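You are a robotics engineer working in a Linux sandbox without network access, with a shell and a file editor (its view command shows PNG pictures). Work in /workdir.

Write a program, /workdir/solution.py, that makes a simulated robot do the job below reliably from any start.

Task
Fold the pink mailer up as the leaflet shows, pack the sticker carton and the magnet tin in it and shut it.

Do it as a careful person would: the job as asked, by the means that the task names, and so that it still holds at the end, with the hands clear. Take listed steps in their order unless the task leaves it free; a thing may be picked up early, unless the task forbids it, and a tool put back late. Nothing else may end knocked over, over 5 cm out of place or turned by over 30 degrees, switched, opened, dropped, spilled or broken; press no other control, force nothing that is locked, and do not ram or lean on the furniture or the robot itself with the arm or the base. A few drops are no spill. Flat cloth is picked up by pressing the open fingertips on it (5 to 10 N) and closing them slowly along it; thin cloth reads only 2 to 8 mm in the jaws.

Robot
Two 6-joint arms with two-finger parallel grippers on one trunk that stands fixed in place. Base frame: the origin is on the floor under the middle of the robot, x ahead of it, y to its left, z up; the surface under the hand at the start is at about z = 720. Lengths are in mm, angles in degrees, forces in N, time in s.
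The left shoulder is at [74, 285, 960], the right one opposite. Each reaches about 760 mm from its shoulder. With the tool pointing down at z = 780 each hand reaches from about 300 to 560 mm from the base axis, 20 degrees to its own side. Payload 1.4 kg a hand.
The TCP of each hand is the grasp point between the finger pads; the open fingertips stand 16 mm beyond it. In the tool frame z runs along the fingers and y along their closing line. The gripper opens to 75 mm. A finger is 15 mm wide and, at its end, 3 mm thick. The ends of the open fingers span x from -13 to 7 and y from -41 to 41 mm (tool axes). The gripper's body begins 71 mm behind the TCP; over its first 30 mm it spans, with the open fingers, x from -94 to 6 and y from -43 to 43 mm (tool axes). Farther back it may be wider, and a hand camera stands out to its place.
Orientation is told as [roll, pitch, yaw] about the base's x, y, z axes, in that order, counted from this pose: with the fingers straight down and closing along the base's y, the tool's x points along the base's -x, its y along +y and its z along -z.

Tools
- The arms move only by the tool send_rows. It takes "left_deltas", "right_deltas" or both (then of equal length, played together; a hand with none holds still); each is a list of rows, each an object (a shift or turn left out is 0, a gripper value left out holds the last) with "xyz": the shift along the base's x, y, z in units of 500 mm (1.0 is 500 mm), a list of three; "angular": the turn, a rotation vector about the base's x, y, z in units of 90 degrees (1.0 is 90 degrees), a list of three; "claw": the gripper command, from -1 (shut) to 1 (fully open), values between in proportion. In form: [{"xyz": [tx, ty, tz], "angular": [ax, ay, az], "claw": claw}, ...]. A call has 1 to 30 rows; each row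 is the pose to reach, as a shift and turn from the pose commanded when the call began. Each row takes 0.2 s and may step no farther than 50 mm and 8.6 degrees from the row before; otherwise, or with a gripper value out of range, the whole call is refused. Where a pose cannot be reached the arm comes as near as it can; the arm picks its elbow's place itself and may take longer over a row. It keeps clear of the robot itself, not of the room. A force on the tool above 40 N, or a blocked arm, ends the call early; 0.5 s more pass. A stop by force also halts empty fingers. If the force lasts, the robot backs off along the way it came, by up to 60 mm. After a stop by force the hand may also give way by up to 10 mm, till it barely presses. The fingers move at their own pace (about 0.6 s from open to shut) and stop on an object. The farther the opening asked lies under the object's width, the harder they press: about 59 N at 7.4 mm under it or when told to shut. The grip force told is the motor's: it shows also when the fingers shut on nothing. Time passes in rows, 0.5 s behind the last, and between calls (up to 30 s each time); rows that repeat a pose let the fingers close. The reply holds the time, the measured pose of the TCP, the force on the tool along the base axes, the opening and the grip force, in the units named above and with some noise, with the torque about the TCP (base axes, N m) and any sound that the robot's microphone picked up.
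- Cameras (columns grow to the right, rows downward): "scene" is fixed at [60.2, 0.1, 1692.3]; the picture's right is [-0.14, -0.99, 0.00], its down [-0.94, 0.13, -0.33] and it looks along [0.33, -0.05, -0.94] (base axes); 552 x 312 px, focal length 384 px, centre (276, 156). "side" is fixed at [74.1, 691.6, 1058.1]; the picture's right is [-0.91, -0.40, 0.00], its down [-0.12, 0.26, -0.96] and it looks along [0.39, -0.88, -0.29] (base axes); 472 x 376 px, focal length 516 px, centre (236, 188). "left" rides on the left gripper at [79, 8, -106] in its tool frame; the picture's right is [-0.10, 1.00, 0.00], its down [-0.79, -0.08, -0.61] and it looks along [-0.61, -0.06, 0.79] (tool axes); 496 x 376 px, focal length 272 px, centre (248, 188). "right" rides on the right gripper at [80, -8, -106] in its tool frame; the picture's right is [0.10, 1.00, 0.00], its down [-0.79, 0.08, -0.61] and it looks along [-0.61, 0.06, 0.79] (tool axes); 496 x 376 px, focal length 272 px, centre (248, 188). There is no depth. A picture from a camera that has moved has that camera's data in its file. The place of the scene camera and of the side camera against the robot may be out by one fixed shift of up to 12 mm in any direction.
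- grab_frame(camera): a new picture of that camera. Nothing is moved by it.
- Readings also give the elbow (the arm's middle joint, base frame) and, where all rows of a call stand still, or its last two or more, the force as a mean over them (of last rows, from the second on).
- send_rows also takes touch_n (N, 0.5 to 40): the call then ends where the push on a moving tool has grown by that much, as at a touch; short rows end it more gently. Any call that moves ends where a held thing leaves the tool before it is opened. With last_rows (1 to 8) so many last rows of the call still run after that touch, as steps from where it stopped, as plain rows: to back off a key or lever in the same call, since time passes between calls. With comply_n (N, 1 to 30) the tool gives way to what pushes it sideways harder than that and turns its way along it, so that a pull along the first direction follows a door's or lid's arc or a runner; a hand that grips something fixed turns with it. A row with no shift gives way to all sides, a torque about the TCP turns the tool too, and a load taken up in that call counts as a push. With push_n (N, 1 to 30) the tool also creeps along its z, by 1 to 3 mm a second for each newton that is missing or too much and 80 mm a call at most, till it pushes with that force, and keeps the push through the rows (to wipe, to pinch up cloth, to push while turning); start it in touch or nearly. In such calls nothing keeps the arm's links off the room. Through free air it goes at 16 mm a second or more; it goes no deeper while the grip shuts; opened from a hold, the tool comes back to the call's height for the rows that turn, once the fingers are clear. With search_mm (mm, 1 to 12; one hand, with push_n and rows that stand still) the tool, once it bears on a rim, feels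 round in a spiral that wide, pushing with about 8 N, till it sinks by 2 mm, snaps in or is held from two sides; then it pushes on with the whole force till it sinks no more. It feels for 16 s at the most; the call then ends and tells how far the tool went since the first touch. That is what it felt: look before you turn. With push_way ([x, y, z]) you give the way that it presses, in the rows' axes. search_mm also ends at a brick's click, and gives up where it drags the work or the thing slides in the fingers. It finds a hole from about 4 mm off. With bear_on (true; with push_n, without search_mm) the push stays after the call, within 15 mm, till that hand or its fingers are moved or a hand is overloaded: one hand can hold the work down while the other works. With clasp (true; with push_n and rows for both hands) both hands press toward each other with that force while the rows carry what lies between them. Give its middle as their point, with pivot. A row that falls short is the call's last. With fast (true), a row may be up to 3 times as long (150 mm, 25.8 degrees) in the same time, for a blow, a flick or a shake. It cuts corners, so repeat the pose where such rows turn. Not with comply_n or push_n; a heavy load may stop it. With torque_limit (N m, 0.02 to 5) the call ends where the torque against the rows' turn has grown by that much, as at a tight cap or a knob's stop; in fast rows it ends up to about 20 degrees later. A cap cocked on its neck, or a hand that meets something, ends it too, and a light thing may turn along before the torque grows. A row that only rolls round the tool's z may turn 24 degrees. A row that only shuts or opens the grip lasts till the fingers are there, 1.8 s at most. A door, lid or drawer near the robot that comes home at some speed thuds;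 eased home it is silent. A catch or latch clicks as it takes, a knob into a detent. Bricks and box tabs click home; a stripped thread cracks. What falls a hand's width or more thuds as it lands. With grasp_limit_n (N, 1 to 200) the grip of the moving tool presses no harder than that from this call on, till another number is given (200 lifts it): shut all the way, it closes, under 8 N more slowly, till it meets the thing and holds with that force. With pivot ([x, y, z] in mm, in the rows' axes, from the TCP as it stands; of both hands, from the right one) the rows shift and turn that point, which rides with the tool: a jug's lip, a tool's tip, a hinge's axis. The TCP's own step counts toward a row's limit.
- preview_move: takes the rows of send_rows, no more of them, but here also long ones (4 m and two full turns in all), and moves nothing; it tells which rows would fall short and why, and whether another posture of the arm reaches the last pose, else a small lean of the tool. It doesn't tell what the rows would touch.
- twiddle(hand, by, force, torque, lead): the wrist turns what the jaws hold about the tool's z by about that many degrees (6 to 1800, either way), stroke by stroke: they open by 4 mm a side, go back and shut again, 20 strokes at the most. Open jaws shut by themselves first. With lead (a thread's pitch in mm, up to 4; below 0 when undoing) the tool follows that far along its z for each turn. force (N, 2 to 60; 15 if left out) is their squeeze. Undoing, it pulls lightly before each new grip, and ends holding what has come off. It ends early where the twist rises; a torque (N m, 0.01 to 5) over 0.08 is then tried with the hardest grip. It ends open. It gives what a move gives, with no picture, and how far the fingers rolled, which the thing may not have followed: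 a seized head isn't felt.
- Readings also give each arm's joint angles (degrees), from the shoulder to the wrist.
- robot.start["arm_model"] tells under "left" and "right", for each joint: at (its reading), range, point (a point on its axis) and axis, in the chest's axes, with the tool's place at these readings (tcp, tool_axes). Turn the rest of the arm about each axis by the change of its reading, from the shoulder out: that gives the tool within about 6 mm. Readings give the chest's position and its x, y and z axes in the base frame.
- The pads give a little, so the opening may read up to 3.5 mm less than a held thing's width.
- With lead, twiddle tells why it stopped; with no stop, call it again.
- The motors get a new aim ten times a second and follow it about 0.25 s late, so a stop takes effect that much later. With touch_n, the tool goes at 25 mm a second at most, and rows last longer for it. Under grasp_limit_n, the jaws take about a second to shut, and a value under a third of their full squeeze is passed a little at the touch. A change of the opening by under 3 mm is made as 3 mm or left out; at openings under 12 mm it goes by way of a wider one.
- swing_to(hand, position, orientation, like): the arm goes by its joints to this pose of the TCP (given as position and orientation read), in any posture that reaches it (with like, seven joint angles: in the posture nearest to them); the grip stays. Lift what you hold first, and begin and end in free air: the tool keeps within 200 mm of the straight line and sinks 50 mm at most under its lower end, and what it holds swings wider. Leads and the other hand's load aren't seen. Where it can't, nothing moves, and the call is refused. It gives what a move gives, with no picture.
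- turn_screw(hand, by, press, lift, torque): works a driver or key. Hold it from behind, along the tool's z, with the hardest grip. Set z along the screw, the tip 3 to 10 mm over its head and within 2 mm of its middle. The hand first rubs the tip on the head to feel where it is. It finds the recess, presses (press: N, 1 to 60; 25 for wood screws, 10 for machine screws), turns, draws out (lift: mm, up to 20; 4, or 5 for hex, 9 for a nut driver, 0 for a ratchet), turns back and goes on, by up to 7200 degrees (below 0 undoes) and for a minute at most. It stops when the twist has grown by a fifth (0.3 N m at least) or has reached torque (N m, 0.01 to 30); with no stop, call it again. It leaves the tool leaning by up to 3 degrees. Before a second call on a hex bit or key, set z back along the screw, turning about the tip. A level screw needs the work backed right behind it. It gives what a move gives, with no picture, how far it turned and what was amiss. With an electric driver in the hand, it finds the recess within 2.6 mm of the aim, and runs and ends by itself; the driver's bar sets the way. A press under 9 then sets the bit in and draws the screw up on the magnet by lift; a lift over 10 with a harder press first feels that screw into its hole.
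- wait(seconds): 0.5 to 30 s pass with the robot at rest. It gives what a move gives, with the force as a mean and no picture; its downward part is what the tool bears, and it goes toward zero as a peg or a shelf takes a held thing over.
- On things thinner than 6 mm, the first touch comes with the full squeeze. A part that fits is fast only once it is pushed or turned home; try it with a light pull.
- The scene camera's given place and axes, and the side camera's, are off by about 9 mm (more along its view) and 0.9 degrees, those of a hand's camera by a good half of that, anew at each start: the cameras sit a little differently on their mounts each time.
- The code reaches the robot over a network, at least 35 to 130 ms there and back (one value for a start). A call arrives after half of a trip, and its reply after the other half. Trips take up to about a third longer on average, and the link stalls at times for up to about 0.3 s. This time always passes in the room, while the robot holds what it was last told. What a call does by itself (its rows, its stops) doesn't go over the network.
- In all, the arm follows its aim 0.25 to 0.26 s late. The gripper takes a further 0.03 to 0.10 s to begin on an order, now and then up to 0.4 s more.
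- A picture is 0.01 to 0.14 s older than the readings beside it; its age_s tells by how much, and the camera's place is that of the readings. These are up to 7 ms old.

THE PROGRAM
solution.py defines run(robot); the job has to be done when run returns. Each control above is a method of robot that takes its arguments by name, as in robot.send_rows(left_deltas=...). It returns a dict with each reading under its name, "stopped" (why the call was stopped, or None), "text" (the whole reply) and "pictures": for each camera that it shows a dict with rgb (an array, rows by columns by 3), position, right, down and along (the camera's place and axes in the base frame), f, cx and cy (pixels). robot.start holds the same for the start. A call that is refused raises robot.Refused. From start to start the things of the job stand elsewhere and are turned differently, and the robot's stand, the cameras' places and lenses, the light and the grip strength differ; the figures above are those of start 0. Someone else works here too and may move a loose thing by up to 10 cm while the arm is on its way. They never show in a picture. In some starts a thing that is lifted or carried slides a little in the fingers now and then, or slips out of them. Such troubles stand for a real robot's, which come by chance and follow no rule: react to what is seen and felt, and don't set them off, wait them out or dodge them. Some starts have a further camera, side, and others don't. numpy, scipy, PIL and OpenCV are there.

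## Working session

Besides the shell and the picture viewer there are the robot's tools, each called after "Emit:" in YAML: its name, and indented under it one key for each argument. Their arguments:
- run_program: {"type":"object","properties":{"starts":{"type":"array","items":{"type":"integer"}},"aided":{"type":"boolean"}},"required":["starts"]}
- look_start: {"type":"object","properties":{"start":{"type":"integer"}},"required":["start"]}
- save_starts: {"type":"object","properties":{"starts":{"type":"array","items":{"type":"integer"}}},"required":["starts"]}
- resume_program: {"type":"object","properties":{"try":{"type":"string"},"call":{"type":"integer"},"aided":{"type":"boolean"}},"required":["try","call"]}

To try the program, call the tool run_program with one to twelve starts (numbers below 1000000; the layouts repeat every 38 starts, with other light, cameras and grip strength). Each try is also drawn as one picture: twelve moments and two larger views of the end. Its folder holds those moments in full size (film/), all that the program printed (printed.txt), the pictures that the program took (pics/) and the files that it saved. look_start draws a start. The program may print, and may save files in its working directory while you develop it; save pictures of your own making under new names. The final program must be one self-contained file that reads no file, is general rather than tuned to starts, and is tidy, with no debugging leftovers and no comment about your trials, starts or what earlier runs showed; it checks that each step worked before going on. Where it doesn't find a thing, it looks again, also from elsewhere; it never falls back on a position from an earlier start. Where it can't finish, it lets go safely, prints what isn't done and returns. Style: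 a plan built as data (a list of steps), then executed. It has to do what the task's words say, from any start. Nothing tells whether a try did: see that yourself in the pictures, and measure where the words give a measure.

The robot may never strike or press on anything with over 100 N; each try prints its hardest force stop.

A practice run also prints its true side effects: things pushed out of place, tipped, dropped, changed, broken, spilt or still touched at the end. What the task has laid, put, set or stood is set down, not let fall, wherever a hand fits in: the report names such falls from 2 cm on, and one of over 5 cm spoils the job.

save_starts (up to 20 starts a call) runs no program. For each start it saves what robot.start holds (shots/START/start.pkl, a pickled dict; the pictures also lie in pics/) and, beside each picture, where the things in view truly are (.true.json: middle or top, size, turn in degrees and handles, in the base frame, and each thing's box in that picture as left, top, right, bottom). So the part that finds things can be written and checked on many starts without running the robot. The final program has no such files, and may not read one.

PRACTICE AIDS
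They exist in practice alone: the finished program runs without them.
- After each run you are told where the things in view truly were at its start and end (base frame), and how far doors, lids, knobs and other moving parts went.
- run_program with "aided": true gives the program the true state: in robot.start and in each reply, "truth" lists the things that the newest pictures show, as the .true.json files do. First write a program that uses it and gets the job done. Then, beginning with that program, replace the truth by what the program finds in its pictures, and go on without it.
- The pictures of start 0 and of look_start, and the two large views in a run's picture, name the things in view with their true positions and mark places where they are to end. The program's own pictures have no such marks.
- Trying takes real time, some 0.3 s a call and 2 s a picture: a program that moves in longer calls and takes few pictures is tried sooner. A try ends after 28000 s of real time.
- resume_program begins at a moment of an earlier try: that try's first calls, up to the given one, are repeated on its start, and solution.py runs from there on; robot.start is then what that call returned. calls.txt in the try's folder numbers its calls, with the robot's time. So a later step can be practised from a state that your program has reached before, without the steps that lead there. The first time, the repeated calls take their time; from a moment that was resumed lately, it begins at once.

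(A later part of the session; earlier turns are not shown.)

```bash
cd /workdir; ls; wc -l src/* dev/*
```

```text
dev
pics
runs
shots
solution.py
src
start0
v
  123 src/10_geometry.py
  196 src/20_vision.py
  228 src/30_arms.py
   87 src/40_calibrate.py
   32 dev/base0.py
    5 dev/build.sh
   22 dev/cal_a.py
   35 dev/cal_b.py
   38 dev/cal_c.py
   19 dev/dev_geo.py
   19 dev/dev_tab.py
   14 dev/e1.py
   42 dev/e10.py
   17 dev/e2.py
   19 dev/e3.py
   21 dev/e4.py
   21 dev/e5.py
   24 dev/e6.py
   23 dev/e7.py
   31 dev/e8.py
   37 dev/e9.py
   57 dev/harness.py
   23 dev/kfit.py
   18 dev/kin0.py
   11 dev/mont.py
   51 dev/util.py
 1213 total
```

```bash
cd /workdir; cat src/10_geometry.py src/30_arms.py
```

```text
import cv2
import numpy as np
from scipy.optimize import least_squares
from scipy.spatial.transform import Rotation

# ---------------------------------------------------------------- frames

TABLE_Z = 720.0
UP = np.array([0.0, 0.0, 1.0])
TOOL_DOWN = np.diag([-1.0, 1.0, -1.0])
HANDS = ("left", "right")


def unit(v):
    v = np.asarray(v, float)
    return v / np.linalg.norm(v)


def turn(axis, degrees):
    return Rotation.from_rotvec(unit(axis) * np.radians(degrees)).as_matrix()


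def frame(rotation=None, position=(0, 0, 0)):
    result = np.eye(4)
    if rotation is not None:
        result[:3, :3] = rotation
    result[:3, 3] = position
    return result


def inverse(f):
    return frame(f[:3, :3].T, -f[:3, :3].T @ f[:3, 3])


def apply(f, points):
    return np.asarray(points, float) @ f[:3, :3].T + f[:3, 3]


def twist(x):
    """The frame given by a rotation vector in degrees and a shift."""
    return frame(cv2.Rodrigues(np.radians(np.asarray(x[:3], float)))[0], x[3:6])


def turn_about(point, axis, degrees):
    rotation = turn(axis, degrees)
    return frame(rotation, point - rotation @ np.asarray(point, float))


def on_table(x, y, yaw):
    return frame(turn(UP, yaw), (x, y, TABLE_Z))


def yaw_of(f):
    return np.degrees(np.arctan2(f[1, 0], f[0, 0]))


def wrap(degrees):
    return (degrees + 180.0) % 360.0 - 180.0


# ---------------------------------------------------------------- the mailer
# The mailer's frame lies on the table under the middle of its floor, with x
# along its long side and y toward the lid. Outlines are those of the flat blank.

CARD = 2.6
FLOOR_X, FLOOR_Y, WALL = 93.1, 56.5, 59.2
EAR_X, EAR_END = 89.9, 142.2
TOP_X, INNER_X, INNER_END = 152.3, 159.2, 217.0
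LID_Y, TUCK_Y, TUCK_END = 115.7, 225.3, 278.0
WING_X, WING_END = 82.0, 131.7
SLOT_X, SLOT_Y = (84.3, 88.7), (18.0, 42.0)


def mirrored(points, sx=1, sy=1):
    return [(sx * x, sy * y) for x, y in points]


def both_halves(points):
    return points + mirrored(points, sx=-1)[::-1]


def mailer_panels():
    """name: (parent, a point of the hinge, the way from the hinge into the panel, outline)."""
    notch = [(10 * np.sin(a), -LID_Y + 10 * np.cos(a)) for a in np.radians([90, 68, 45, 22, 1])]
    corner = [(58.5 + 19 * np.cos(a), TUCK_END - 19 + 19 * np.sin(a)) for a in np.radians([0, 22, 45, 68, 90])]
    panels = {
        "floor": (None, None, None, both_halves([(FLOOR_X, -FLOOR_Y), (FLOOR_X, FLOOR_Y)])),
        "front": ("floor", (0, -FLOOR_Y), (0, -1), both_halves([(EAR_X, -FLOOR_Y), (EAR_X, -LID_Y)] + notch)),
        "back": ("floor", (0, FLOOR_Y), (0, 1), both_halves([(EAR_X, FLOOR_Y), (EAR_X, LID_Y)])),
        "lid": ("back", (0, LID_Y), (0, 1), both_halves([(WING_X, LID_Y), (WING_X, TUCK_Y)])),
        "tuck": ("lid", (0, TUCK_Y), (0, 1), both_halves([(77.5, TUCK_Y)] + corner)),
    }
    ear = [(EAR_X, 59.8), (138.5, 60.6), (EAR_END, 64.5), (EAR_END, 97.8), (117.3, 111.8), (EAR_X, 113.8)]
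    wing = [(WING_X, 117.8), (94, 120.7), (104, 127.2), (113.8, 136.6), (123.7, 151), (WING_END, 164),
            (WING_END, 200.8), (WING_X, 218.3)]
    for s, side in ((-1, "left"), (1, "right")):
        def strip(x0, y0, x1, y1):
            return mirrored([(x0, -y0), (x1, -y1), (x1, y1), (x0, y0)], s)
        panels[side + " outer"] = ("floor", (s * FLOOR_X, 0), (s, 0), strip(FLOOR_X, 58, TOP_X, 58))
        panels[side + " top"] = (side + " outer", (s * TOP_X, 0), (s, 0), strip(TOP_X, 54.8, INNER_X, 54.6))
        panels[side + " inner"] = (side + " top", (s * INNER_X, 0), (s, 0), strip(INNER_X, 54.6, INNER_END, 51.8))
        panels[side + " front ear"] = ("front", (s * EAR_X, 0), (s, 0), mirrored(ear, s, -1))
        panels[side + " back ear"] = ("back", (s * EAR_X, 0), (s, 0), mirrored(ear, s))
        panels[side + " wing"] = ("lid", (s * WING_X, 0), (s, 0), mirrored(wing, s))
    return panels


PANELS = mailer_panels()
SLOTS = [mirrored([(SLOT_X[0], SLOT_Y[0]), (SLOT_X[1], SLOT_Y[0]), (SLOT_X[1], SLOT_Y[1]), (SLOT_X[0], SLOT_Y[1])],
                  sx, sy) for sx in (-1, 1) for sy in (-1, 1)]


def panel_frames(angles):
    """Where each panel of the flat blank goes when the creases stand at these angles."""
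    frames = {}
    for name, (parent, hinge, way, _) in PANELS.items():
        if parent is None:
            frames[name] = np.eye(4)
        elif angles.get(name):
            frames[name] = frames[parent] @ turn_about((*hinge, CARD / 2), (way[1], -way[0], 0), angles[name])
        else:
            frames[name] = frames[parent]
    return frames

# ---------------------------------------------------------------- the arms

JOINT_RANGE = np.array([[-148, 173], [-88, 118], [20, 175], [-88, 88], [2, 178], [-118, 118]], float)
JOINT_STIFFNESS = np.array([80, 80, 80, 10, 10, 10]) * 1000.0
UPPER_ARM, FOREARM, FOREARM_RISE, WRIST = 264.0, 245.0, 60.0, 74.0
WRIST_TO_TCP = np.array([44.0, 0.0, 166.3])
TIP = np.array([0.5, 0.0, 16.0])
FULL_WIDTH = 75.0


class Trouble(Exception):
    """A step that could not be done."""


def spin(axis, degrees):
    """A turn about one of the three coordinate axes."""
    c, s = np.cos(np.radians(degrees)), np.sin(np.radians(degrees))
    i, j = (axis + 1) % 3, (axis + 2) % 3
    rotation = np.eye(3)
    rotation[i, i], rotation[i, j], rotation[j, i], rotation[j, j] = c, -s, s, c
    return rotation


def arm_links(side, q):
    """The frames of turret, upper arm, forearm, wrist, hand and tool; side is 1 on the left and -1 on the right."""
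    steps = (((60, 300 * side, 960), 2, -side * q[0]), ((20, 0, 0), 1, q[1]), ((0, 0, UPPER_ARM), 1, q[2]),
             ((-FOREARM_RISE, 0, FOREARM), 1, q[3]), ((0, 0, WRIST), 0, side * (90 - q[4])))
    links = [np.eye(4)]
    for shift, axis, angle in steps:
        links.append(links[-1] @ frame(spin(axis, angle), shift))
    roll = spin(2, -side * q[5])
    return links[1:] + [links[-1] @ frame(roll, roll @ WRIST_TO_TCP)]


def arm_joints(side, tool):
    """The joint angles that put the tool there, or None beyond the arm's length."""
    x, z = tool[:3, 0], tool[:3, 2]
    wrist = apply(tool, -WRIST_TO_TCP) - (60, 300 * side, 960)
    heading = np.arctan2(wrist[1], wrist[0])
    out, across = np.array([np.cos(heading), np.sin(heading), 0]), np.array([-np.sin(heading), np.cos(heading), 0])
    pitch = np.arctan2(z @ out, z[2]) % (2 * np.pi)
    inward = np.cos(pitch) * out - np.sin(pitch) * UP
    roll = np.arctan2(np.cross(z, inward) @ x, inward @ x)
    r, h = wrist @ out - WRIST * np.sin(pitch) - 20, wrist[2] - WRIST * np.cos(pitch)
    a, b, d = UPPER_ARM, np.hypot(FOREARM, FOREARM_RISE), np.hypot(r, h)
    if not 60 < d < a + b:
        return None
    shoulder = np.arctan2(r, h) - np.arccos((a * a + d * d - b * b) / (2 * a * d))
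    elbow = np.pi - np.arccos((a * a + b * b - d * d) / (2 * a * b)) + np.arctan2(FOREARM_RISE, FOREARM)
    return np.degrees([-side * heading, shoulder, elbow, pitch - shoulder - elbow,
                       np.pi / 2 + side * np.arcsin(np.clip(z @ across, -1, 1)), -side * roll])


def tool_at(tip, pointing, camera_side):
    """The tool's frame with the middle of the fingertips at a point."""
    z = unit(pointing)
    x = unit(camera_side - z * np.dot(camera_side, z))
    rotation = np.column_stack([x, np.cross(z, x), z])
    return frame(rotation, tip - rotation @ TIP)


def shifted(f, shift):
    return frame(f[:3, :3], f[:3, 3] + shift)


def between(a, b, share):
    rotation = cv2.Rodrigues(cv2.Rodrigues(b[:3, :3] @ a[:3, :3].T)[0] * share)[0] @ a[:3, :3]
    return frame(rotation, a[:3, 3] + share * (b[:3, 3] - a[:3, 3]))


def apart(a, b):
    """The distance and the angle between two frames."""
    cosine = (np.trace(b[:3, :3] @ a[:3, :3].T) - 1) / 2
    return np.linalg.norm(b[:3, 3] - a[:3, 3]), np.degrees(np.arccos(np.clip(cosine, -1, 1)))


class Arm:
    """One arm: what it reads, what it was told, and how the truth differs from both."""

    def __init__(self, name, start):
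        self.name, self.side = name, 1 if name == "left" else -1
        self.offsets, self.shift = np.zeros(6), np.zeros(3)
        self.read(start)
        self.command, self.opening = self.reading, FULL_WIDTH
        self.mount = inverse(self.reading) @ Picture(start["pictures"][name]).camera

    def read(self, reply):
        rotation = Rotation.from_euler("xyz", reply[self.name + "_orientation"], degrees=True).as_matrix()
        self.reading = frame(rotation @ TOOL_DOWN, reply[self.name + "_position"])
        self.width = reply[self.name + "_width"]
        self.force = np.array(reply[self.name + "_ft_force"])

    def at_joints(self, q):
        return shifted(arm_links(self.side, q + self.offsets)[-1], self.shift)

    def as_true(self, tool):
        q = arm_joints(self.side, tool)
        return tool if q is None else self.at_joints(q)

    def joints_for(self, pose):
        q = arm_joints(self.side, shifted(pose, -self.shift))
        return None if q is None else q - self.offsets

    @property
    def pose(self):
        return self.as_true(self.reading)

    @property
    def aim(self):
        return self.as_true(self.command)

    @property
    def tip(self):
        return apply(self.pose, TIP)

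    def pressing(self, pose, force):
        """The aim at which the soft arm, held at a pose, presses with a force at its fingertips."""
        q = self.joints_for(pose)
        if q is None:
            raise Trouble(f"the {self.name} hand cannot reach")
        tip = apply(self.at_joints(q), TIP)
        levers = np.array([apply(self.at_joints(q + 0.01 * step), TIP) - tip for step in np.eye(6)]) / np.radians(0.01)
        return self.at_joints(q + np.degrees(levers @ force / JOINT_STIFFNESS))

    def margin(self, pose):
        """How many degrees the joints stay inside their ranges at a true pose."""
        q = self.joints_for(pose)
        return -90.0 if q is None else min((q - JOINT_RANGE[:, 0]).min(), (JOINT_RANGE[:, 1] - q).min())


class Rig:
    """Moves the hands along true poses and takes pictures with true camera places."""

    def __init__(self, robot):
        self.robot = robot
        self.arms = {name: Arm(name, robot.start) for name in HANDS}
        self.scene_fix = np.eye(4)

    def take(self, reply):
        for arm in self.arms.values():
            arm.read(reply)
        return reply

    def move(self, paths, step=40.0, swing=8.0, hold=0, **options):
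        """Plays {hand: [pose or (pose, opening), ...]} together. Tells why it stopped early, or None."""
        legs = max(len(path) for path in paths.values())
        now = {name: (self.arms[name].aim, self.arms[name].opening) for name in paths}
        rows = {name: [] for name in paths}
        for leg in range(legs):
            goals = {name: path[min(leg, len(path) - 1)] for name, path in paths.items()}
            goals = {name: goal if isinstance(goal, tuple) else (goal, now[name][1]) for name, goal in goals.items()}
            gaps = np.array([apart(now[name][0], goals[name][0]) for name in paths])
            count = max(1, int(np.ceil((gaps / (step, swing)).max() - 1e-3)))
            for name in paths:
                (a, open_a), (b, open_b) = now[name], goals[name]
                rows[name] += [(between(a, b, share), open_a + share * (open_b - open_a))
                               for share in np.arange(1, count + 1) / count]
            now = goals
        for name in paths:
            rows[name] += rows[name][-1:] * hold
            if min(self.arms[name].margin(pose) for pose, _ in rows[name]) < -3:
                raise Trouble(f"the {name} hand cannot reach")
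        for first in range(0, len(rows[name]), 30):
            stopped = self.send({name: rows[name][first:first + 30] for name in paths}, options)
            if stopped:
                return stopped
        return None

    def travel(self, goals, hold=0):
        """Takes hands through free air by their joints: {hand: pose or (pose, opening)}."""
        paths = {}
        for name, goal in goals.items():
            arm = self.arms[name]
            pose, opening = goal if isinstance(goal, tuple) else (goal, arm.opening)
            if arm.margin(pose) < -3:
                raise Trouble(f"the {name} hand cannot reach")
            paths[name] = (arm, arm.joints_for(arm.aim), arm.joints_for(pose), opening)

        def at(share):
            return [arm.at_joints(a + share * (b - a)) for arm, a, b, _ in paths.values()]

        count = 1
        while max((np.array(apart(a, b)) / (45, 8)).max() for k in range(count)
                  for a, b in zip(at(k / count), at((k + 1) / count))) > 1:
            count += 1
        poses = [at((k + 1) / count) for k in range(count)]
        return self.move({name: [(row[n], path[3]) for row in poses] for n, (name, path) in enumerate(paths.items())},
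                         step=48, swing=8.4, hold=hold)

    def send(self, rows, options):
        deltas, ends = {}, {}
        for name, poses in rows.items():
            arm = self.arms[name]
            deltas[name + "_deltas"] = []
            for pose, opening in poses:
                goal = arm_links(arm.side, arm.joints_for(pose))[-1]
                swing = Rotation.from_matrix(goal[:3, :3] @ arm.command[:3, :3].T).as_rotvec(degrees=True)
                deltas[name + "_deltas"].append({"xyz": ((goal[:3, 3] - arm.command[:3, 3]) / 500).tolist(),
                                                 "angular": (swing / 90).tolist(),
                                                 "claw": float(np.clip(2 * opening / FULL_WIDTH - 1, -1, 1))})
            ends[name] = (goal, opening)
        reply = self.take(self.robot.send_rows(**deltas, **options))
        for name, (goal, opening) in ends.items():
            arm = self.arms[name]
            short = f"{name} hand out of reach" in reply["text"]
            arm.command = arm.reading if reply["stopped"] or short or "push_n" in options else goal
            arm.opening = opening
        return reply["stopped"]

    def settle(self, goals, within=0.8, tries=3):
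        """Trims the commands of hands in free air till they truly stand at their goals."""
        for _ in range(tries):
            errors = {name: goal[:3, 3] - self.arms[name].pose[:3, 3] for name, goal in goals.items()}
            errors = {name: error for name, error in errors.items() if np.linalg.norm(error) > within}
            if not errors:
                break
            self.move({name: [frame(goals[name][:3, :3], self.arms[name].aim[:3, 3] + error)]
                       for name, error in errors.items()})

    def look(self, name):
        picture = Picture(self.robot.grab_frame(camera=name)["pictures"][name])
        if name in self.arms:
            picture.camera = self.arms[name].pose @ self.arms[name].mount
            hide_gripper(picture, self.arms[name].pose, self.arms[name].width, 6)
        else:
            picture.camera = self.scene_fix @ picture.camera
        return picture
```

```bash
cd /workdir; cat src/20_vision.py src/40_calibrate.py dev/harness.py dev/e9.py dev/e10.py dev/build.sh
```

```text
# ---------------------------------------------------------------- pictures

MAP_SCALE, MAP_ORIGIN = 4.0, np.array([-240.0, -140.0])


def panel_map():
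    """A picture of the flat blank that holds each panel's number, from 1."""
    numbers = np.zeros((int(440 * MAP_SCALE), int(480 * MAP_SCALE)), np.uint8)
    outlines = [(n, panel[3]) for n, panel in enumerate(PANELS.values(), 1)] + [(0, slot) for slot in SLOTS]
    for number, outline in outlines:
        cv2.fillPoly(numbers, [np.round((outline - MAP_ORIGIN) * MAP_SCALE).astype(np.int32)], number)
    return numbers


PANEL_MAP = panel_map()


def panel_at(xy):
    cells = np.round((xy - MAP_ORIGIN) * MAP_SCALE)
    cells = np.clip(np.nan_to_num(cells), 0, np.array(PANEL_MAP.shape[::-1]) - 1).astype(int)
    return PANEL_MAP[cells[..., 1], cells[..., 0]]


def cut_edges(spacing=3.0):
    """Points on the blank's cut edges: panel number, place and outward normal."""
    rows = []
    outlines = [(n, panel[3]) for n, panel in enumerate(PANELS.values(), 1)] + [(1, slot) for slot in SLOTS]
    for number, outline in outlines:
        corners = np.array(outline, float)
        for a, b in zip(corners, np.roll(corners, -1, 0)):
            count = int(round(np.linalg.norm(b - a) / spacing))
            for point in a + (b - a) * (np.arange(count)[:, None] + 0.5) / max(count, 1):
                for normal in (unit([a[1] - b[1], b[0] - a[0]]) * sign for sign in (1, -1)):
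                    if panel_at(point - 0.8 * normal) == number and panel_at(point + 0.8 * normal) == 0:
                        rows.append((number, *point, *normal))
    rows = np.array(rows)
    return rows[:, 0].astype(int), rows[:, 1:3], rows[:, 3:5]


EDGE_PANEL, EDGE_POINT, EDGE_NORMAL = cut_edges()


class Picture:
    """A picture with its camera, whose frame has x to the right, y down and z along the view."""

    def __init__(self, shot):
        self.rgb = np.asarray(shot["rgb"], np.float32)
        axes = np.column_stack([shot["right"], shot["down"], shot["along"]])
        self.camera = frame(Rotation.from_matrix(axes).as_matrix(), shot["position"])
        self.focal, self.centre = shot["f"], np.array([shot["cx"], shot["cy"]]) - 0.5
        self.pink = self.rgb @ np.float32([1, -2, 1])
        self.pinkness = cv2.GaussianBlur(self.pink, (0, 0), 1) / (cv2.GaussianBlur(self.rgb.sum(2), (0, 0), 1) + 60)
        self.free = np.ones(self.pink.shape, np.float32)

    def project(self, points, camera=None):
        local = apply(inverse(self.camera if camera is None else camera), points)
        return self.centre + self.focal * local[..., :2] / np.maximum(local[..., 2:], 1.0)

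    def ray(self, pixel):
        offset = (np.asarray(pixel, float) - self.centre) / self.focal
        return np.concatenate([offset, np.ones_like(offset[..., :1])], -1) @ self.camera[:3, :3].T

    def on_level(self, pixel, z):
        ray = self.ray(pixel)
        return self.camera[:3, 3] + ray * (z - self.camera[2, 3]) / ray[..., 2:]


def sample(image, pixels):
    pixels = np.clip(pixels, -50, 5000).astype(np.float32)
    if pixels.ndim == 2:
        return sample(image, pixels[:, None])[:, 0]
    return cv2.remap(image, pixels[..., 0], pixels[..., 1], cv2.INTER_LINEAR, borderValue=0)


def pink_level(picture):
    """The pinkness that parts the mailer from everything else."""
    values = picture.pinkness[picture.free > 0]
    return np.percentile(values, 98.5) - 0.055


def search_blank(picture, middle, reach, yaws, cell=4.0):
    """The flat blank's best place near a middle: (frame, share of its visible part that is pink, share visible)."""
    half = int(310 / cell)
    size = half + int(reach / cell)
    span = np.arange(-size, size + 1) * cell
    x, y = np.meshgrid(middle[0] + span, middle[1] + span)
    pixels = picture.project(np.stack([x, y, np.full_like(x, TABLE_Z + CARD)], -1))
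    pinkness, brightness = sample(picture.pinkness, pixels), sample(picture.rgb, pixels).sum(2)
    pink = (pinkness > pink_level(picture)) & (sample(picture.free, pixels) > 0.9)
    tinted = sample(picture.rgb, pixels) @ np.float32([1, 0, -1]) > 0.07 * brightness
    bare = ~pink & tinted & (sample(picture.free, pixels) > 0.9)
    evidence = pink.astype(np.float32) - bare.astype(np.float32)
    grid = np.stack(np.meshgrid(*[np.arange(-half, half + 1) * cell] * 2), -1)
    best = None
    for yaw in yaws:
        shape = (panel_at(grid @ turn(UP, yaw)[:2, :2]) > 0).astype(np.float32)
        pattern = 1.5 * shape - 0.5 * cv2.dilate(shape, np.ones((9, 9)))
        _, score, _, (column, row) = cv2.minMaxLoc(cv2.matchTemplate(evidence, pattern, cv2.TM_CCORR))
        if best is None or score > best[0]:
            best = (score, yaw, column, row, shape)
    _, yaw, column, row, shape = best
    window = np.s_[row:row + 2 * half + 1, column:column + 2 * half + 1]
    on_pink, on_bare = (shape * pink[window]).sum(), (shape * bare[window]).sum()
    place = on_table(middle[0] + span[column + half], middle[1] + span[row + half], yaw)
    return place, on_pink / (on_pink + on_bare + 1), on_pink / shape.sum()


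def find_steps(picture, pixels, normals, radius):
    """Along each normal, how far off the pink ends and how sharply (0 where it can't be seen)."""
    steps = np.arange(-radius - 2.5, radius + 3, 0.5)
    lines = pixels[:, None] + steps[None, :, None] * normals[:, None]
    profile = sample(picture.pink, lines)
    along = normals[:, None, ::-1] * [1, -1]
    profile = (profile + sample(picture.pink, lines + along) + sample(picture.pink, lines - along)) / 3
    kernel = np.float32([[0.5, 1, 1, 0.7, 0, -0.7, -1, -1, -0.5]]) / 3.2
    drop = cv2.filter2D(profile, -1, kernel)
    drop[cv2.erode(sample(picture.free, lines), np.ones((1, 9))) < 0.99] = 0
    weighted = drop * (1 - 0.3 * (steps / (radius + 2.5)) ** 2)
    peak = np.argmax(weighted[:, 4:-4], 1) + 4
    a, b, c = (drop[np.arange(len(peak)), peak + k] for k in (-1, 0, 1))
    offset = steps[peak] + 0.25 * np.clip((a - c) / np.minimum(a - 2 * b + c, -1e-3), -2, 2)
    return offset, np.where((b >= a) & (b >= c) & (a > 0) & (c > 0), b, 0)


def fit_flat(picture, place, radii=(12, 8, 5, 3, 2), slack=(4.0, 20.0), planar=False):
    """Fits the flat blank's outline, starting at a place: (frame, edge points that fit, their share)."""
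    points = np.column_stack([EDGE_POINT, np.full(len(EDGE_POINT), CARD)])
    beyond = points + np.column_stack([EDGE_NORMAL, np.zeros(len(points))])
    spread = np.repeat(slack, 3) * ([1e-3, 1e-3, 1, 1, 1, 1e-3] if planar else 1)
    x = np.zeros(6)

    def pixels_at(x, where):
        return picture.project(apply(place @ twist(x * spread), where))

    for radius in radii:
        pixels = pixels_at(x, points)
        tangents = pixels_at(x, points + np.cross(UP, beyond - points)) - pixels
        normals = tangents[:, ::-1] * [1, -1] / (np.linalg.norm(tangents, axis=1, keepdims=True) + 1e-9)
        normals *= np.sign(((pixels_at(x, beyond) - pixels) * normals).sum(1))[:, None]
        offset, strength = find_steps(picture, pixels, normals, radius)
        good = strength > max(8.0, 0.4 * np.percentile(strength, 95))
        if good.sum() < 20:
            return place, 0, 0.0
        found = pixels[good] + offset[good, None] * normals[good]

        def misfit(x):
            return np.concatenate([((pixels_at(x, points[good]) - found) * normals[good]).sum(1), 0.5 * x])

        result = least_squares(misfit, x, loss="cauchy", f_scale=max(0.7, radius / 4), max_nfev=12)
        x = result.x
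    fitting = int((np.abs(result.fun[:-6]) < 1.0).sum())
    return place @ twist(x * spread), fitting, fitting / max(1, (sample(picture.free, pixels) > 0.99).sum())


# A finger's sections, from its tip back: tool z, least and most tool x, thickness.
FINGER = np.array([(16, -5, 6.5, 2.5), (-4, -22, 6.5, 5), (-24, -38, 6.5, 12), (-40, -56, 6.5, 20), (-60, -92, 6.5, 28)])
GRIPPER_BODY = np.array([(x, y, z) for x in (-94, 7) for y in (-65, 65) for z in (-60, -72)], float)


def finger_section(section, side, width):
    z, x0, x1, thick = section
    return [(x, side * (width / 2 + y), z) for x in (x0, x1) for y in (0, thick)]


def hide_gripper(picture, tool, width, margin):
    """Marks the part of a picture that a gripper covers as not free."""
    parts = [GRIPPER_BODY] + [np.array(finger_section(a, side, width) + finger_section(b, side, width))
                              for a, b in zip(FINGER, FINGER[1:]) for side in (-1, 1)]
    covered = np.zeros(picture.free.shape, np.uint8)
    for part in parts:
        corners = np.clip(picture.project(apply(tool, part)), -2000, 2000)
        cv2.fillConvexPoly(covered, cv2.convexHull(corners.astype(np.int32)), 1)
    picture.free[cv2.dilate(covered, np.ones((2 * margin + 1,) * 2)) > 0] = 0


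FINGERTIP_MARK = np.array([5.3, 39.7, 16.0])


def find_fingertips(picture, tool):
    """The pixels of the two open fingers' foremost points, or None."""
    grey = cv2.GaussianBlur(picture.rgb.max(2), (0, 0), 0.7)
    found = []
    for side in (-1, 1):
        u, v = np.round(picture.project(apply(tool, FINGERTIP_MARK * [1, side, 1]))).astype(int)
        patch = cv2.resize(grey[v - 35:v + 60, u - 45:u + 45], None, fx=4, fy=4, interpolation=cv2.INTER_LINEAR)
        dark, light = np.percentile(patch[-60:], 15), np.percentile(patch[:120], 30)
        _, labels, stats, _ = cv2.connectedComponentsWithStats((patch < (dark + light) / 2).astype(np.uint8))
        if light < 1.6 * dark or len(stats) < 2:
            return None
        rows, columns = np.nonzero(labels == 1 + np.argmax(stats[1:, cv2.CC_STAT_AREA]))
        top = rows < rows.min() + 8
        if rows.min() < 8 or np.ptp(columns[top]) > 45:
            return None
        found.append(np.array([u - 45 + columns[top].mean() / 4 - 0.375, v - 35 + rows.min() / 4 - 0.5]))
    return np.array(found)

# ---------------------------------------------------------------- calibration

BLANK_MIDDLE = np.array([0.0, 60.0, CARD])
PARKED = {"left": tool_at(np.array([290.0, 380.0, 930.0]), -UP, (-1, 0, 0)),
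          "right": tool_at(np.array([290.0, -380.0, 930.0]), -UP, (-1, 0, 0))}


def viewpoints(arm, target):
    """Poses of different lean and roll from which the hand's camera looks at a point."""
    heading = np.degrees(np.arctan2(target[1] - 300 * arm.side, target[0] - 60))
    poses = []
    for lean, sway, roll in ((10, 0, 0), (5, 20, 55), (25, 20, -10), (25, -20, 10), (5, -20, -55)):
        for extra in range(0, 40, 5):
            rotation = spin(2, heading) @ spin(1, -lean - extra) @ spin(0, sway) @ TOOL_DOWN @ spin(2, roll)
            camera = target - rotation @ unit([-0.33, 0, 0.94]) * (270 + extra)
            pose = frame(rotation, camera - rotation @ arm.mount[:3, 3])
            if arm.margin(pose) > 10 and pose[0, 3] > 240:
                poses.append(pose)
                break
    return poses


def fit_arms(rig, views, tips, place):
    """Fits joint offsets, camera mounts and the blank's place to outline and fingertip sightings."""
    mounts = {name: arm.mount for name, arm in rig.arms.items()}
    spread = np.array([0.35, 0.35, 0.4, 2.5, 2.5, 2.5, 0.35, 0.35, 0.35, 4, 4, 4, 4, 4, 2.5])
    marks = FINGERTIP_MARK * [[1, -1, 1], [1, 1, 1]]

    def adopt(x):
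        for k, (name, arm) in enumerate(rig.arms.items()):
            part = x[15 * k:15 * k + 15] * spread
            arm.offsets, arm.mount, arm.shift = part[:6], mounts[name] @ twist(part[6:12]), np.zeros(3)
            usual = shifted(PARKED[name], (30, -180 * arm.side, 0))
            arm.shift = part[12:] - (arm.as_true(usual) - usual)[:3, 3]
        return place @ twist([0, 0, x[30], x[31], x[32], 0])

    def misfit(x):
        blank = adopt(x)
        errors = [x[:30]]
        for name, reading, picture, points, pixels in views:
            camera = rig.arms[name].as_true(reading) @ rig.arms[name].mount
            errors.append((picture.project(apply(blank, points), camera) - pixels).ravel() / 1.5)
        for name, (picture, pixels) in tips.items():
            errors.append((picture.project(marks, rig.arms[name].mount) - pixels).ravel() / 0.5)
        return np.concatenate(errors)

    result = least_squares(misfit, least_squares(misfit, np.zeros(33)).x, loss="soft_l1")
    return adopt(result.x), float(np.sqrt(np.mean(result.fun ** 2)))


def sight_blank(picture, guess):
    """Fits the flat blank in a picture whose camera may be some degrees off; None if it doesn't fit."""
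    rough, _, _ = search_blank(picture, guess[:2, 3], 70, yaw_of(guess) + np.arange(-9, 10, 3))
    fits = []
    for start, radii in ((rough, (16, 12, 8, 5, 3, 2)), (rough, (28, 20, 12, 8, 5, 3, 2)), (guess, (28, 20, 12, 8, 5, 3, 2))):
        fits.append(fit_flat(picture, start, radii))
        if fits[-1][2] > 0.6:
            break
    place, count, share = max(fits, key=lambda fit: fit[2])
    return place if share > 0.5 and count > 100 else None


def calibrate(rig, guess):
    """Looks at the flat blank from several sides with each hand; gives the blank's true place."""
    views, tips = [], {}
    for name, arm in rig.arms.items():
        sightings = []
        for pose in viewpoints(arm, apply(guess, BLANK_MIDDLE)):
            rig.travel({name: pose}, hold=1)
            picture = rig.look(name)
            hide_gripper(picture, arm.pose, arm.width, 18)
            sightings.append(find_fingertips(picture, arm.pose))
            place = sight_blank(picture, guess)
            if place is not None:
                points = np.column_stack([EDGE_POINT, np.full(len(EDGE_POINT), CARD)])
                points = points[sample(picture.free, picture.project(apply(place, points))) > 0.99]
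                points = points[np.linspace(0, len(points) - 1, 12).astype(int)]
                views.append((name, arm.reading, picture, points, picture.project(apply(place, points))))
        sightings = [pixels for pixels in sightings if pixels is not None]
        if sum(view[0] == name for view in views) < 3 or not sightings:
            raise Trouble(f"the {name} camera does not make out the blank")
        tips[name] = (picture, np.median(sightings, 0))
        rig.travel({name: PARKED[name]})
    place, misfit = fit_arms(rig, views, tips, guess)
    print("calibrated", len(views), round(misfit, 2), [(np.round(a.offsets, 1), np.round(a.mount[:3, 3], 1), np.round(a.shift, 1)) for a in rig.arms.values()])
    return place

# ================================================================ DEV HARNESS
import pickle, os, time, traceback
np.set_printoptions(suppress=True, linewidth=200, precision=1)
class Spy:
    def __init__(s, robot, n=0):
        s._r=robot; s.start=robot.start; s.n=n; s.log=[]; s.Refused=robot.Refused; s.truth=None; s.last=robot.start; s.verbose=False
    def __getattr__(s,name):
        f=getattr(s._r,name)
        def call(**k):
            r=f(**k); s.n+=1
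            if 'truth' in r: s.truth=r['truth']
            if 'time_s' in r: s.last=r
            s.log.append((s.n,name,k,r))
            if r.get('stopped'): print('   [%d] stopped: %s'%(s.n,r['stopped']))
            if 'time_s' in r:
                extra=[l for l in r['text'].split('\n') if not l.startswith(('time_s','left_','right_','chest','left joints','right joints','stopped','stops so far'))]
                if extra: print('   [%d]'%s.n,extra)
            return r
        return call
def truth_angles(spy):
    T={t['name'].replace('pink mailer','').strip():t for t in (spy.truth or [])}
    sh=lambda n:''.join(w[0] for w in n.split())
    m=T.get('')
    return (f"box {m['centre']} yaw {m['yaw']} tilt {m['tilt']} " if m else '')+' '.join(f"{sh(n)}={t['now']:.0f}" for n,t in sorted(T.items()) if 'now' in t)
def _reg():
    import sys,types
    m=types.ModuleType('<run_path>'); m.__dict__.update(globals()); sys.modules['<run_path>']=m
def checkpoint(spy,state,tag):
    _reg()
    rig=state.rig if hasattr(state,'rig') else state['rig']
    r=rig.robot; rig.robot=None
    pickle.dump((spy.n,state),open(f'ck_{spy.n:04d}.pkl','wb')); rig.robot=r
    print(f'== checkpoint {spy.n} {tag} t={spy.last["time_s"]}')
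def restore(robot,path):
    _reg()
    n,state=pickle.load(open('/workdir/runs/'+path,'rb')); spy=Spy(robot,n)
    (state.rig if hasattr(state,'rig') else state['rig']).robot=spy
    return spy,state
def st(rig,box,h,tag=''):
    a=rig.arms[h]; I=inverse(box)
    print(f'[{rig.robot.n}]',tag,h,'tip',apply(I,a.tip),'aim',apply(I,apply(a.aim,TIP)),'F',I[:3,:3]@a.force,'w',a.width)
def snap(rig,tag='',cams=('scene',)):
    for c in cams: rig.robot.grab_frame(camera=c)
    print(f'[{rig.robot.n}]',tag,truth_angles(rig.robot))
def tr(spy):
    T={t['name'].replace('pink mailer','').strip():t for t in (spy.truth or [])}
    sh=lambda n:''.join(w[0] for w in n.split())
    return {sh(n):t['now'] for n,t in T.items() if 'now' in t}
KLOG=[]
_take=Rig.take
_send=Rig.send
def _send2(self,rows,options):
    r=_send(self,rows,options); rep=self.robot.last
    for h,a in self.arms.items(): KLOG.append((h,a.command.copy(),a.reading.copy(),np.array(rep[h+'_ft_force']),np.array(rep[h+'_torque']),np.array(rep[h+'_joint angles']),h in rows))
    return r
Rig.send=_send2
def run(robot):
    spy=Spy(robot); rig=Rig(spy)
    rig.travel(PARKED)
    p=rig.look('scene'); g,_,_=search_blank(p,(400,-50),330,np.arange(0,360,5),cell=6); g,_,_=fit_flat(p,g,(5,3,2),planar=True)
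    box=calibrate(rig,g); print(box[:3,3],yaw_of(box))
    checkpoint(spy,dict(rig=rig,box=box),'cal')
    B=lambda tip,z,x: box@tool_at(np.array(tip,float),z,np.array(x,float))
    r=rig.arms['right']; a=rig.arms['left']; I=inverse(box); R=box[:3,:3]
    H=B((70,-82,2),(-.3,0,-1),(0,-1,0))
    rig.travel({'right':(shifted(H,(0,0,60)),0)});rig.move({'right':[shifted(H,(0,0,10))]}); rig.move({'right':[shifted(H,(0,0,-4)),r.pressing(H,(0,0,-16))]},step=6); st(rig,box,'right')
    w=30
    def L(x,z,th,w=w,f=(0,0)):
        T=B((x,-82,z),(np.tan(np.radians(th)),0,-1),(0,-1,0)); y=T[:3,1]*np.sign(T[:3,1]@box[:3,0])
        return a.pressing(shifted(T,y*w/2),R@(f[0],0,f[1])),w
    def s(tag):
        p=apply(I@a.pose,TIP*1+[0,0,0]); y=(I@a.pose)[:3,1]; y=y*np.sign(y[0]); p=p-y*a.width/2
        return f"{tag} ({p[0]:.1f},{p[2]:.1f}) F({(I[:3,:3]@a.force)[0]:.1f},{a.force[2]:.1f}) {tr(spy).get('lfe')}|"
    rig.travel({'left':L(-150,60,25)}); spy.grab_frame(camera='left')
    def A(b,r,th,w=w,f=0):
        c,s_=np.cos(np.radians(b)),np.sin(np.radians(b)); return L(-89.9-r*c,r*s_,th,w,(f*c,-f*s_))
    rig.move({'left':[L(-148,8,20)]}); rig.move({'left':[L(-148,0,20,f=(0,-3))]},step=5); print(s('down'))
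    rig.move({'left':[L(-142,0,20,f=(7,-3))]},step=5); print(s('push'))
    rig.move({'left':[A(b,52,20,f=6) for b in (0,10,20,30,40,50,60)]},step=5); print(s('lift'))
    rig.move({'left':[L(-150,50,25),L(-152,10,30,0)]},step=15); print(s('off'))
    rig.move({'left':[L(-150,3,30,0),L(-128,3,30,0)]},step=10)
    rig.move({'left':[A(c,38,42,0) for c in range(15,166,15)]},step=10); print(s('over'))
    rig.move({'left':[A(c,38,42,0) for c in range(165,60,-15)]},step=12); print(s('rel'))
    rig.move({'left':[A(c,38,42,0) for c in range(75,166,15)]},step=10); print(s('over'))
    spy.wait(seconds=20)
    rig.move({'left':[A(c,38,42,0) for c in range(165,60,-15)]},step=12); print(s('rel 20s'))
    rig.move({'left':[A(c,38,42,0) for c in range(75,166,15)]+[L(-52,5,42,0,(0,-10))]},step=8); print(s('pressed'))
    rig.move({'left':[A(c,38,42,0) for c in range(165,60,-15)]},step=12); print(s('rel'))
    rig.move({'left':[L(-110,80,20,0),L(-70,80,0,0),L(-70,42,0,0)]})
    for b in (65,45,25,5):
        rig.move({'left':[A(c+5,42,0,0) for c in range(105,b-1,-20)]},step=12); o=s('back')
        rig.move({'left':[A(c+5,42,0,0) for c in range(b,116,20)]},step=12); print(o,s('rel'))
    rig.move({'right':[shifted(H,(0,0,60))],'left':[shifted(a.aim,(0,0,60))]})
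def spring(a):
    qc=arm_joints(a.side,a.command); q=arm_joints(a.side,a.reading)
    tip=apply(arm_links(a.side,q)[-1],TIP)
    J=np.array([apply(arm_links(a.side,q+.01*s)[-1],TIP)-tip for s in np.eye(6)])/np.radians(.01)
    tau=np.radians(qc-q)*JOINT_STIFFNESS; W=1/np.array([4,5,4,1,.7,.5])
    return np.linalg.lstsq(J*W[:,None],tau*W,rcond=None)[0]
def run(robot):
    spy,S=restore(robot,'021_start14/ck_0024.pkl'); rig,box=S['rig'],S['box']
    B=lambda tip,z,x: box@tool_at(np.array(tip,float),z,np.array(x,float))
    r=rig.arms['right']; a=rig.arms['left']; I=inverse(box); R=box[:3,:3]
    H=B((70,-82,0),(-.3,0,-1),(0,-1,0))
    rig.travel({'right':(shifted(H,(0,0,60)),0)});rig.move({'right':[shifted(H,(0,0,12))]}); rig.move({'right':[shifted(H,(0,0,-4)),r.pressing(H,(0,0,-25))]},step=6)
    w=30
    def L(x,z,th,w=w,f=(0,0)):
        T=B((x,-82,z),(np.tan(np.radians(th)),0,-1),(0,-1,0)); y=T[:3,1]*np.sign(T[:3,1]@box[:3,0])
        return a.pressing(shifted(T,y*w/2),R@(f[0],0,f[1])),w
    def s(tag=''):
        p=apply(I@a.pose,TIP*1+[0,0,0]); y=(I@a.pose)[:3,1]; y=y*np.sign(y[0]); p=p-y*a.width/2; e=tr(spy).get('lfe')
        F=I[:3,:3]@spring(a); c,n=np.cos(np.radians(e)),np.sin(np.radians(e))
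        print(tag,p[[0,2]],'ear',e,'rad %.1f tan %.1f y %.1f'%(F[0]*c-F[2]*n,F[0]*n+F[2]*c,F[1]),'r %.0f'%np.hypot(p[0]+86,p[2]+1))
    rig.travel({'left':L(-150,60,25)}); spy.grab_frame(camera='left')
    def A(b,r,th,w=w,f=0):
        c,s_=np.cos(np.radians(b)),np.sin(np.radians(b)); return L(-89.9-r*c,r*s_,th,w,(f*c,-f*s_))
    rig.move({'left':[L(-148,8,20)]}); rig.move({'left':[L(-148,-4,20),L(-120,-4,20)]},step=5); s('down')
    rig.move({'left':[L(-138,-2,20,f=(12,-3))],'right':[r.pressing(H,R@(-8,0,-25))]},step=6); s('push')
    for b in (0,6,12,16,20,24,28,32,36,42,50,60):
        rig.move({'left':[A(b,48,20,f=12 if b<45 else 8)]},step=6); s(b)
    rig.move({'left':[L(-150,50,25),L(-152,10,30,0)],'right':[r.pressing(H,(0,0,-25))]},step=15); s('off')
    rig.move({'left':[L(-150,3,30,0),L(-128,3,30,0)]},step=10)
    rig.move({'left':[A(c,38,42,0) for c in (15,30,45,60)]+[A(60,16,42,0)]},step=10); s('in')
    for b in (80,100,120,140,160,180,200,180,160,140,120,100,80): rig.move({'left':[A(b,16,42,0)]},step=6); s(b)
    rig.move({'left':[L(-120,30,30,0),L(-110,80,20,0),L(-60,80,-10,0),L(-60,18,-10,0)]})
    for x,z in ((-80,18),(-95,16),(-105,10),(-112,0),(-115,-12)):
        rig.move({'left':[L(x,z,-10,0)]},step=8); s('back')
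    rig.move({'left':[L(-100,10,-10,0),L(-70,20,-10,0),L(-60,70,-10,0)]},step=10); s('free')
    P=L(-40,0,0,0)[0]
    rig.move({'left':[shifted(P,(0,0,12))]}); rig.move({'left':[shifted(P,(0,0,-4)),a.pressing(P,(0,0,-8))]},step=6)
    for k in (4,8,12,16):
        rig.move({'left':[shifted(a.pressing(P,R@(-k,0,-8)),(0,0,0))]},step=8); print('slide finger',apply(I,a.tip),I[:3,:3]@spring(a))
    rig.move({'left':[shifted(P,(0,0,90))]})
    for k in (4,8,12,16,20):
        rig.move({'right':[r.pressing(H,R@(0,k,-20))]},step=8); print('drag',apply(I,r.tip),I[:3,:3]@spring(r))
#!/bin/bash
# build.sh [experiment file]: dev build ; no argument: final build
cd /workdir
if [ -n "$1" ]; then cat src/*.py dev/harness.py $1 > solution.py; else cat src/*.py > solution.py; fi
python3 -c "import ast;ast.parse(open('solution.py').read())"
```

View /workdir/start0/pics/000_scene.png

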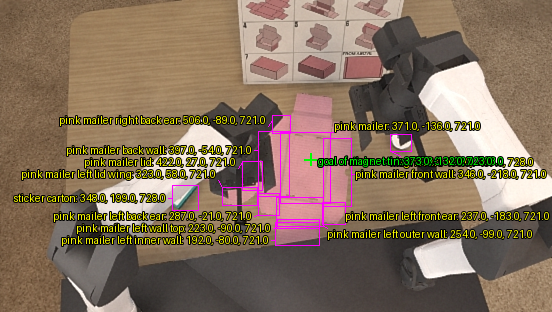

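```bash
cd /workdir; ls runs runs/023*/ runs/023*/film; ls v | head -80
```

```text
runs:
003_start24
004_start24
005_start24
005_start4
006_start24
007_start24
008_start24
009_start24
010_start24
011_start24
012_start19
013_start19
014_start19
015_start19
016_start19
017_start19
018_start19
019_start19
020_start19
021_start14
021_start29
021_start32
022_start14
023_start14

runs/023_start14/:
calls.txt
film
film.png
pics
printed.txt
solution.py

runs/023_start14/film:
00_34s.png
01_39s.png
02_52s.png
03_57s.png
04_63s.png
05_69s.png
06_80s.png
07_85s.png
08_91s.png
09_97s.png
10_109s.png
11_109s.png
all0.png
all1.png
all2.png
all3.png
m.png
m2.png
s0_left.png
s0_right.png
s0_scene.png
s0_side.png
```

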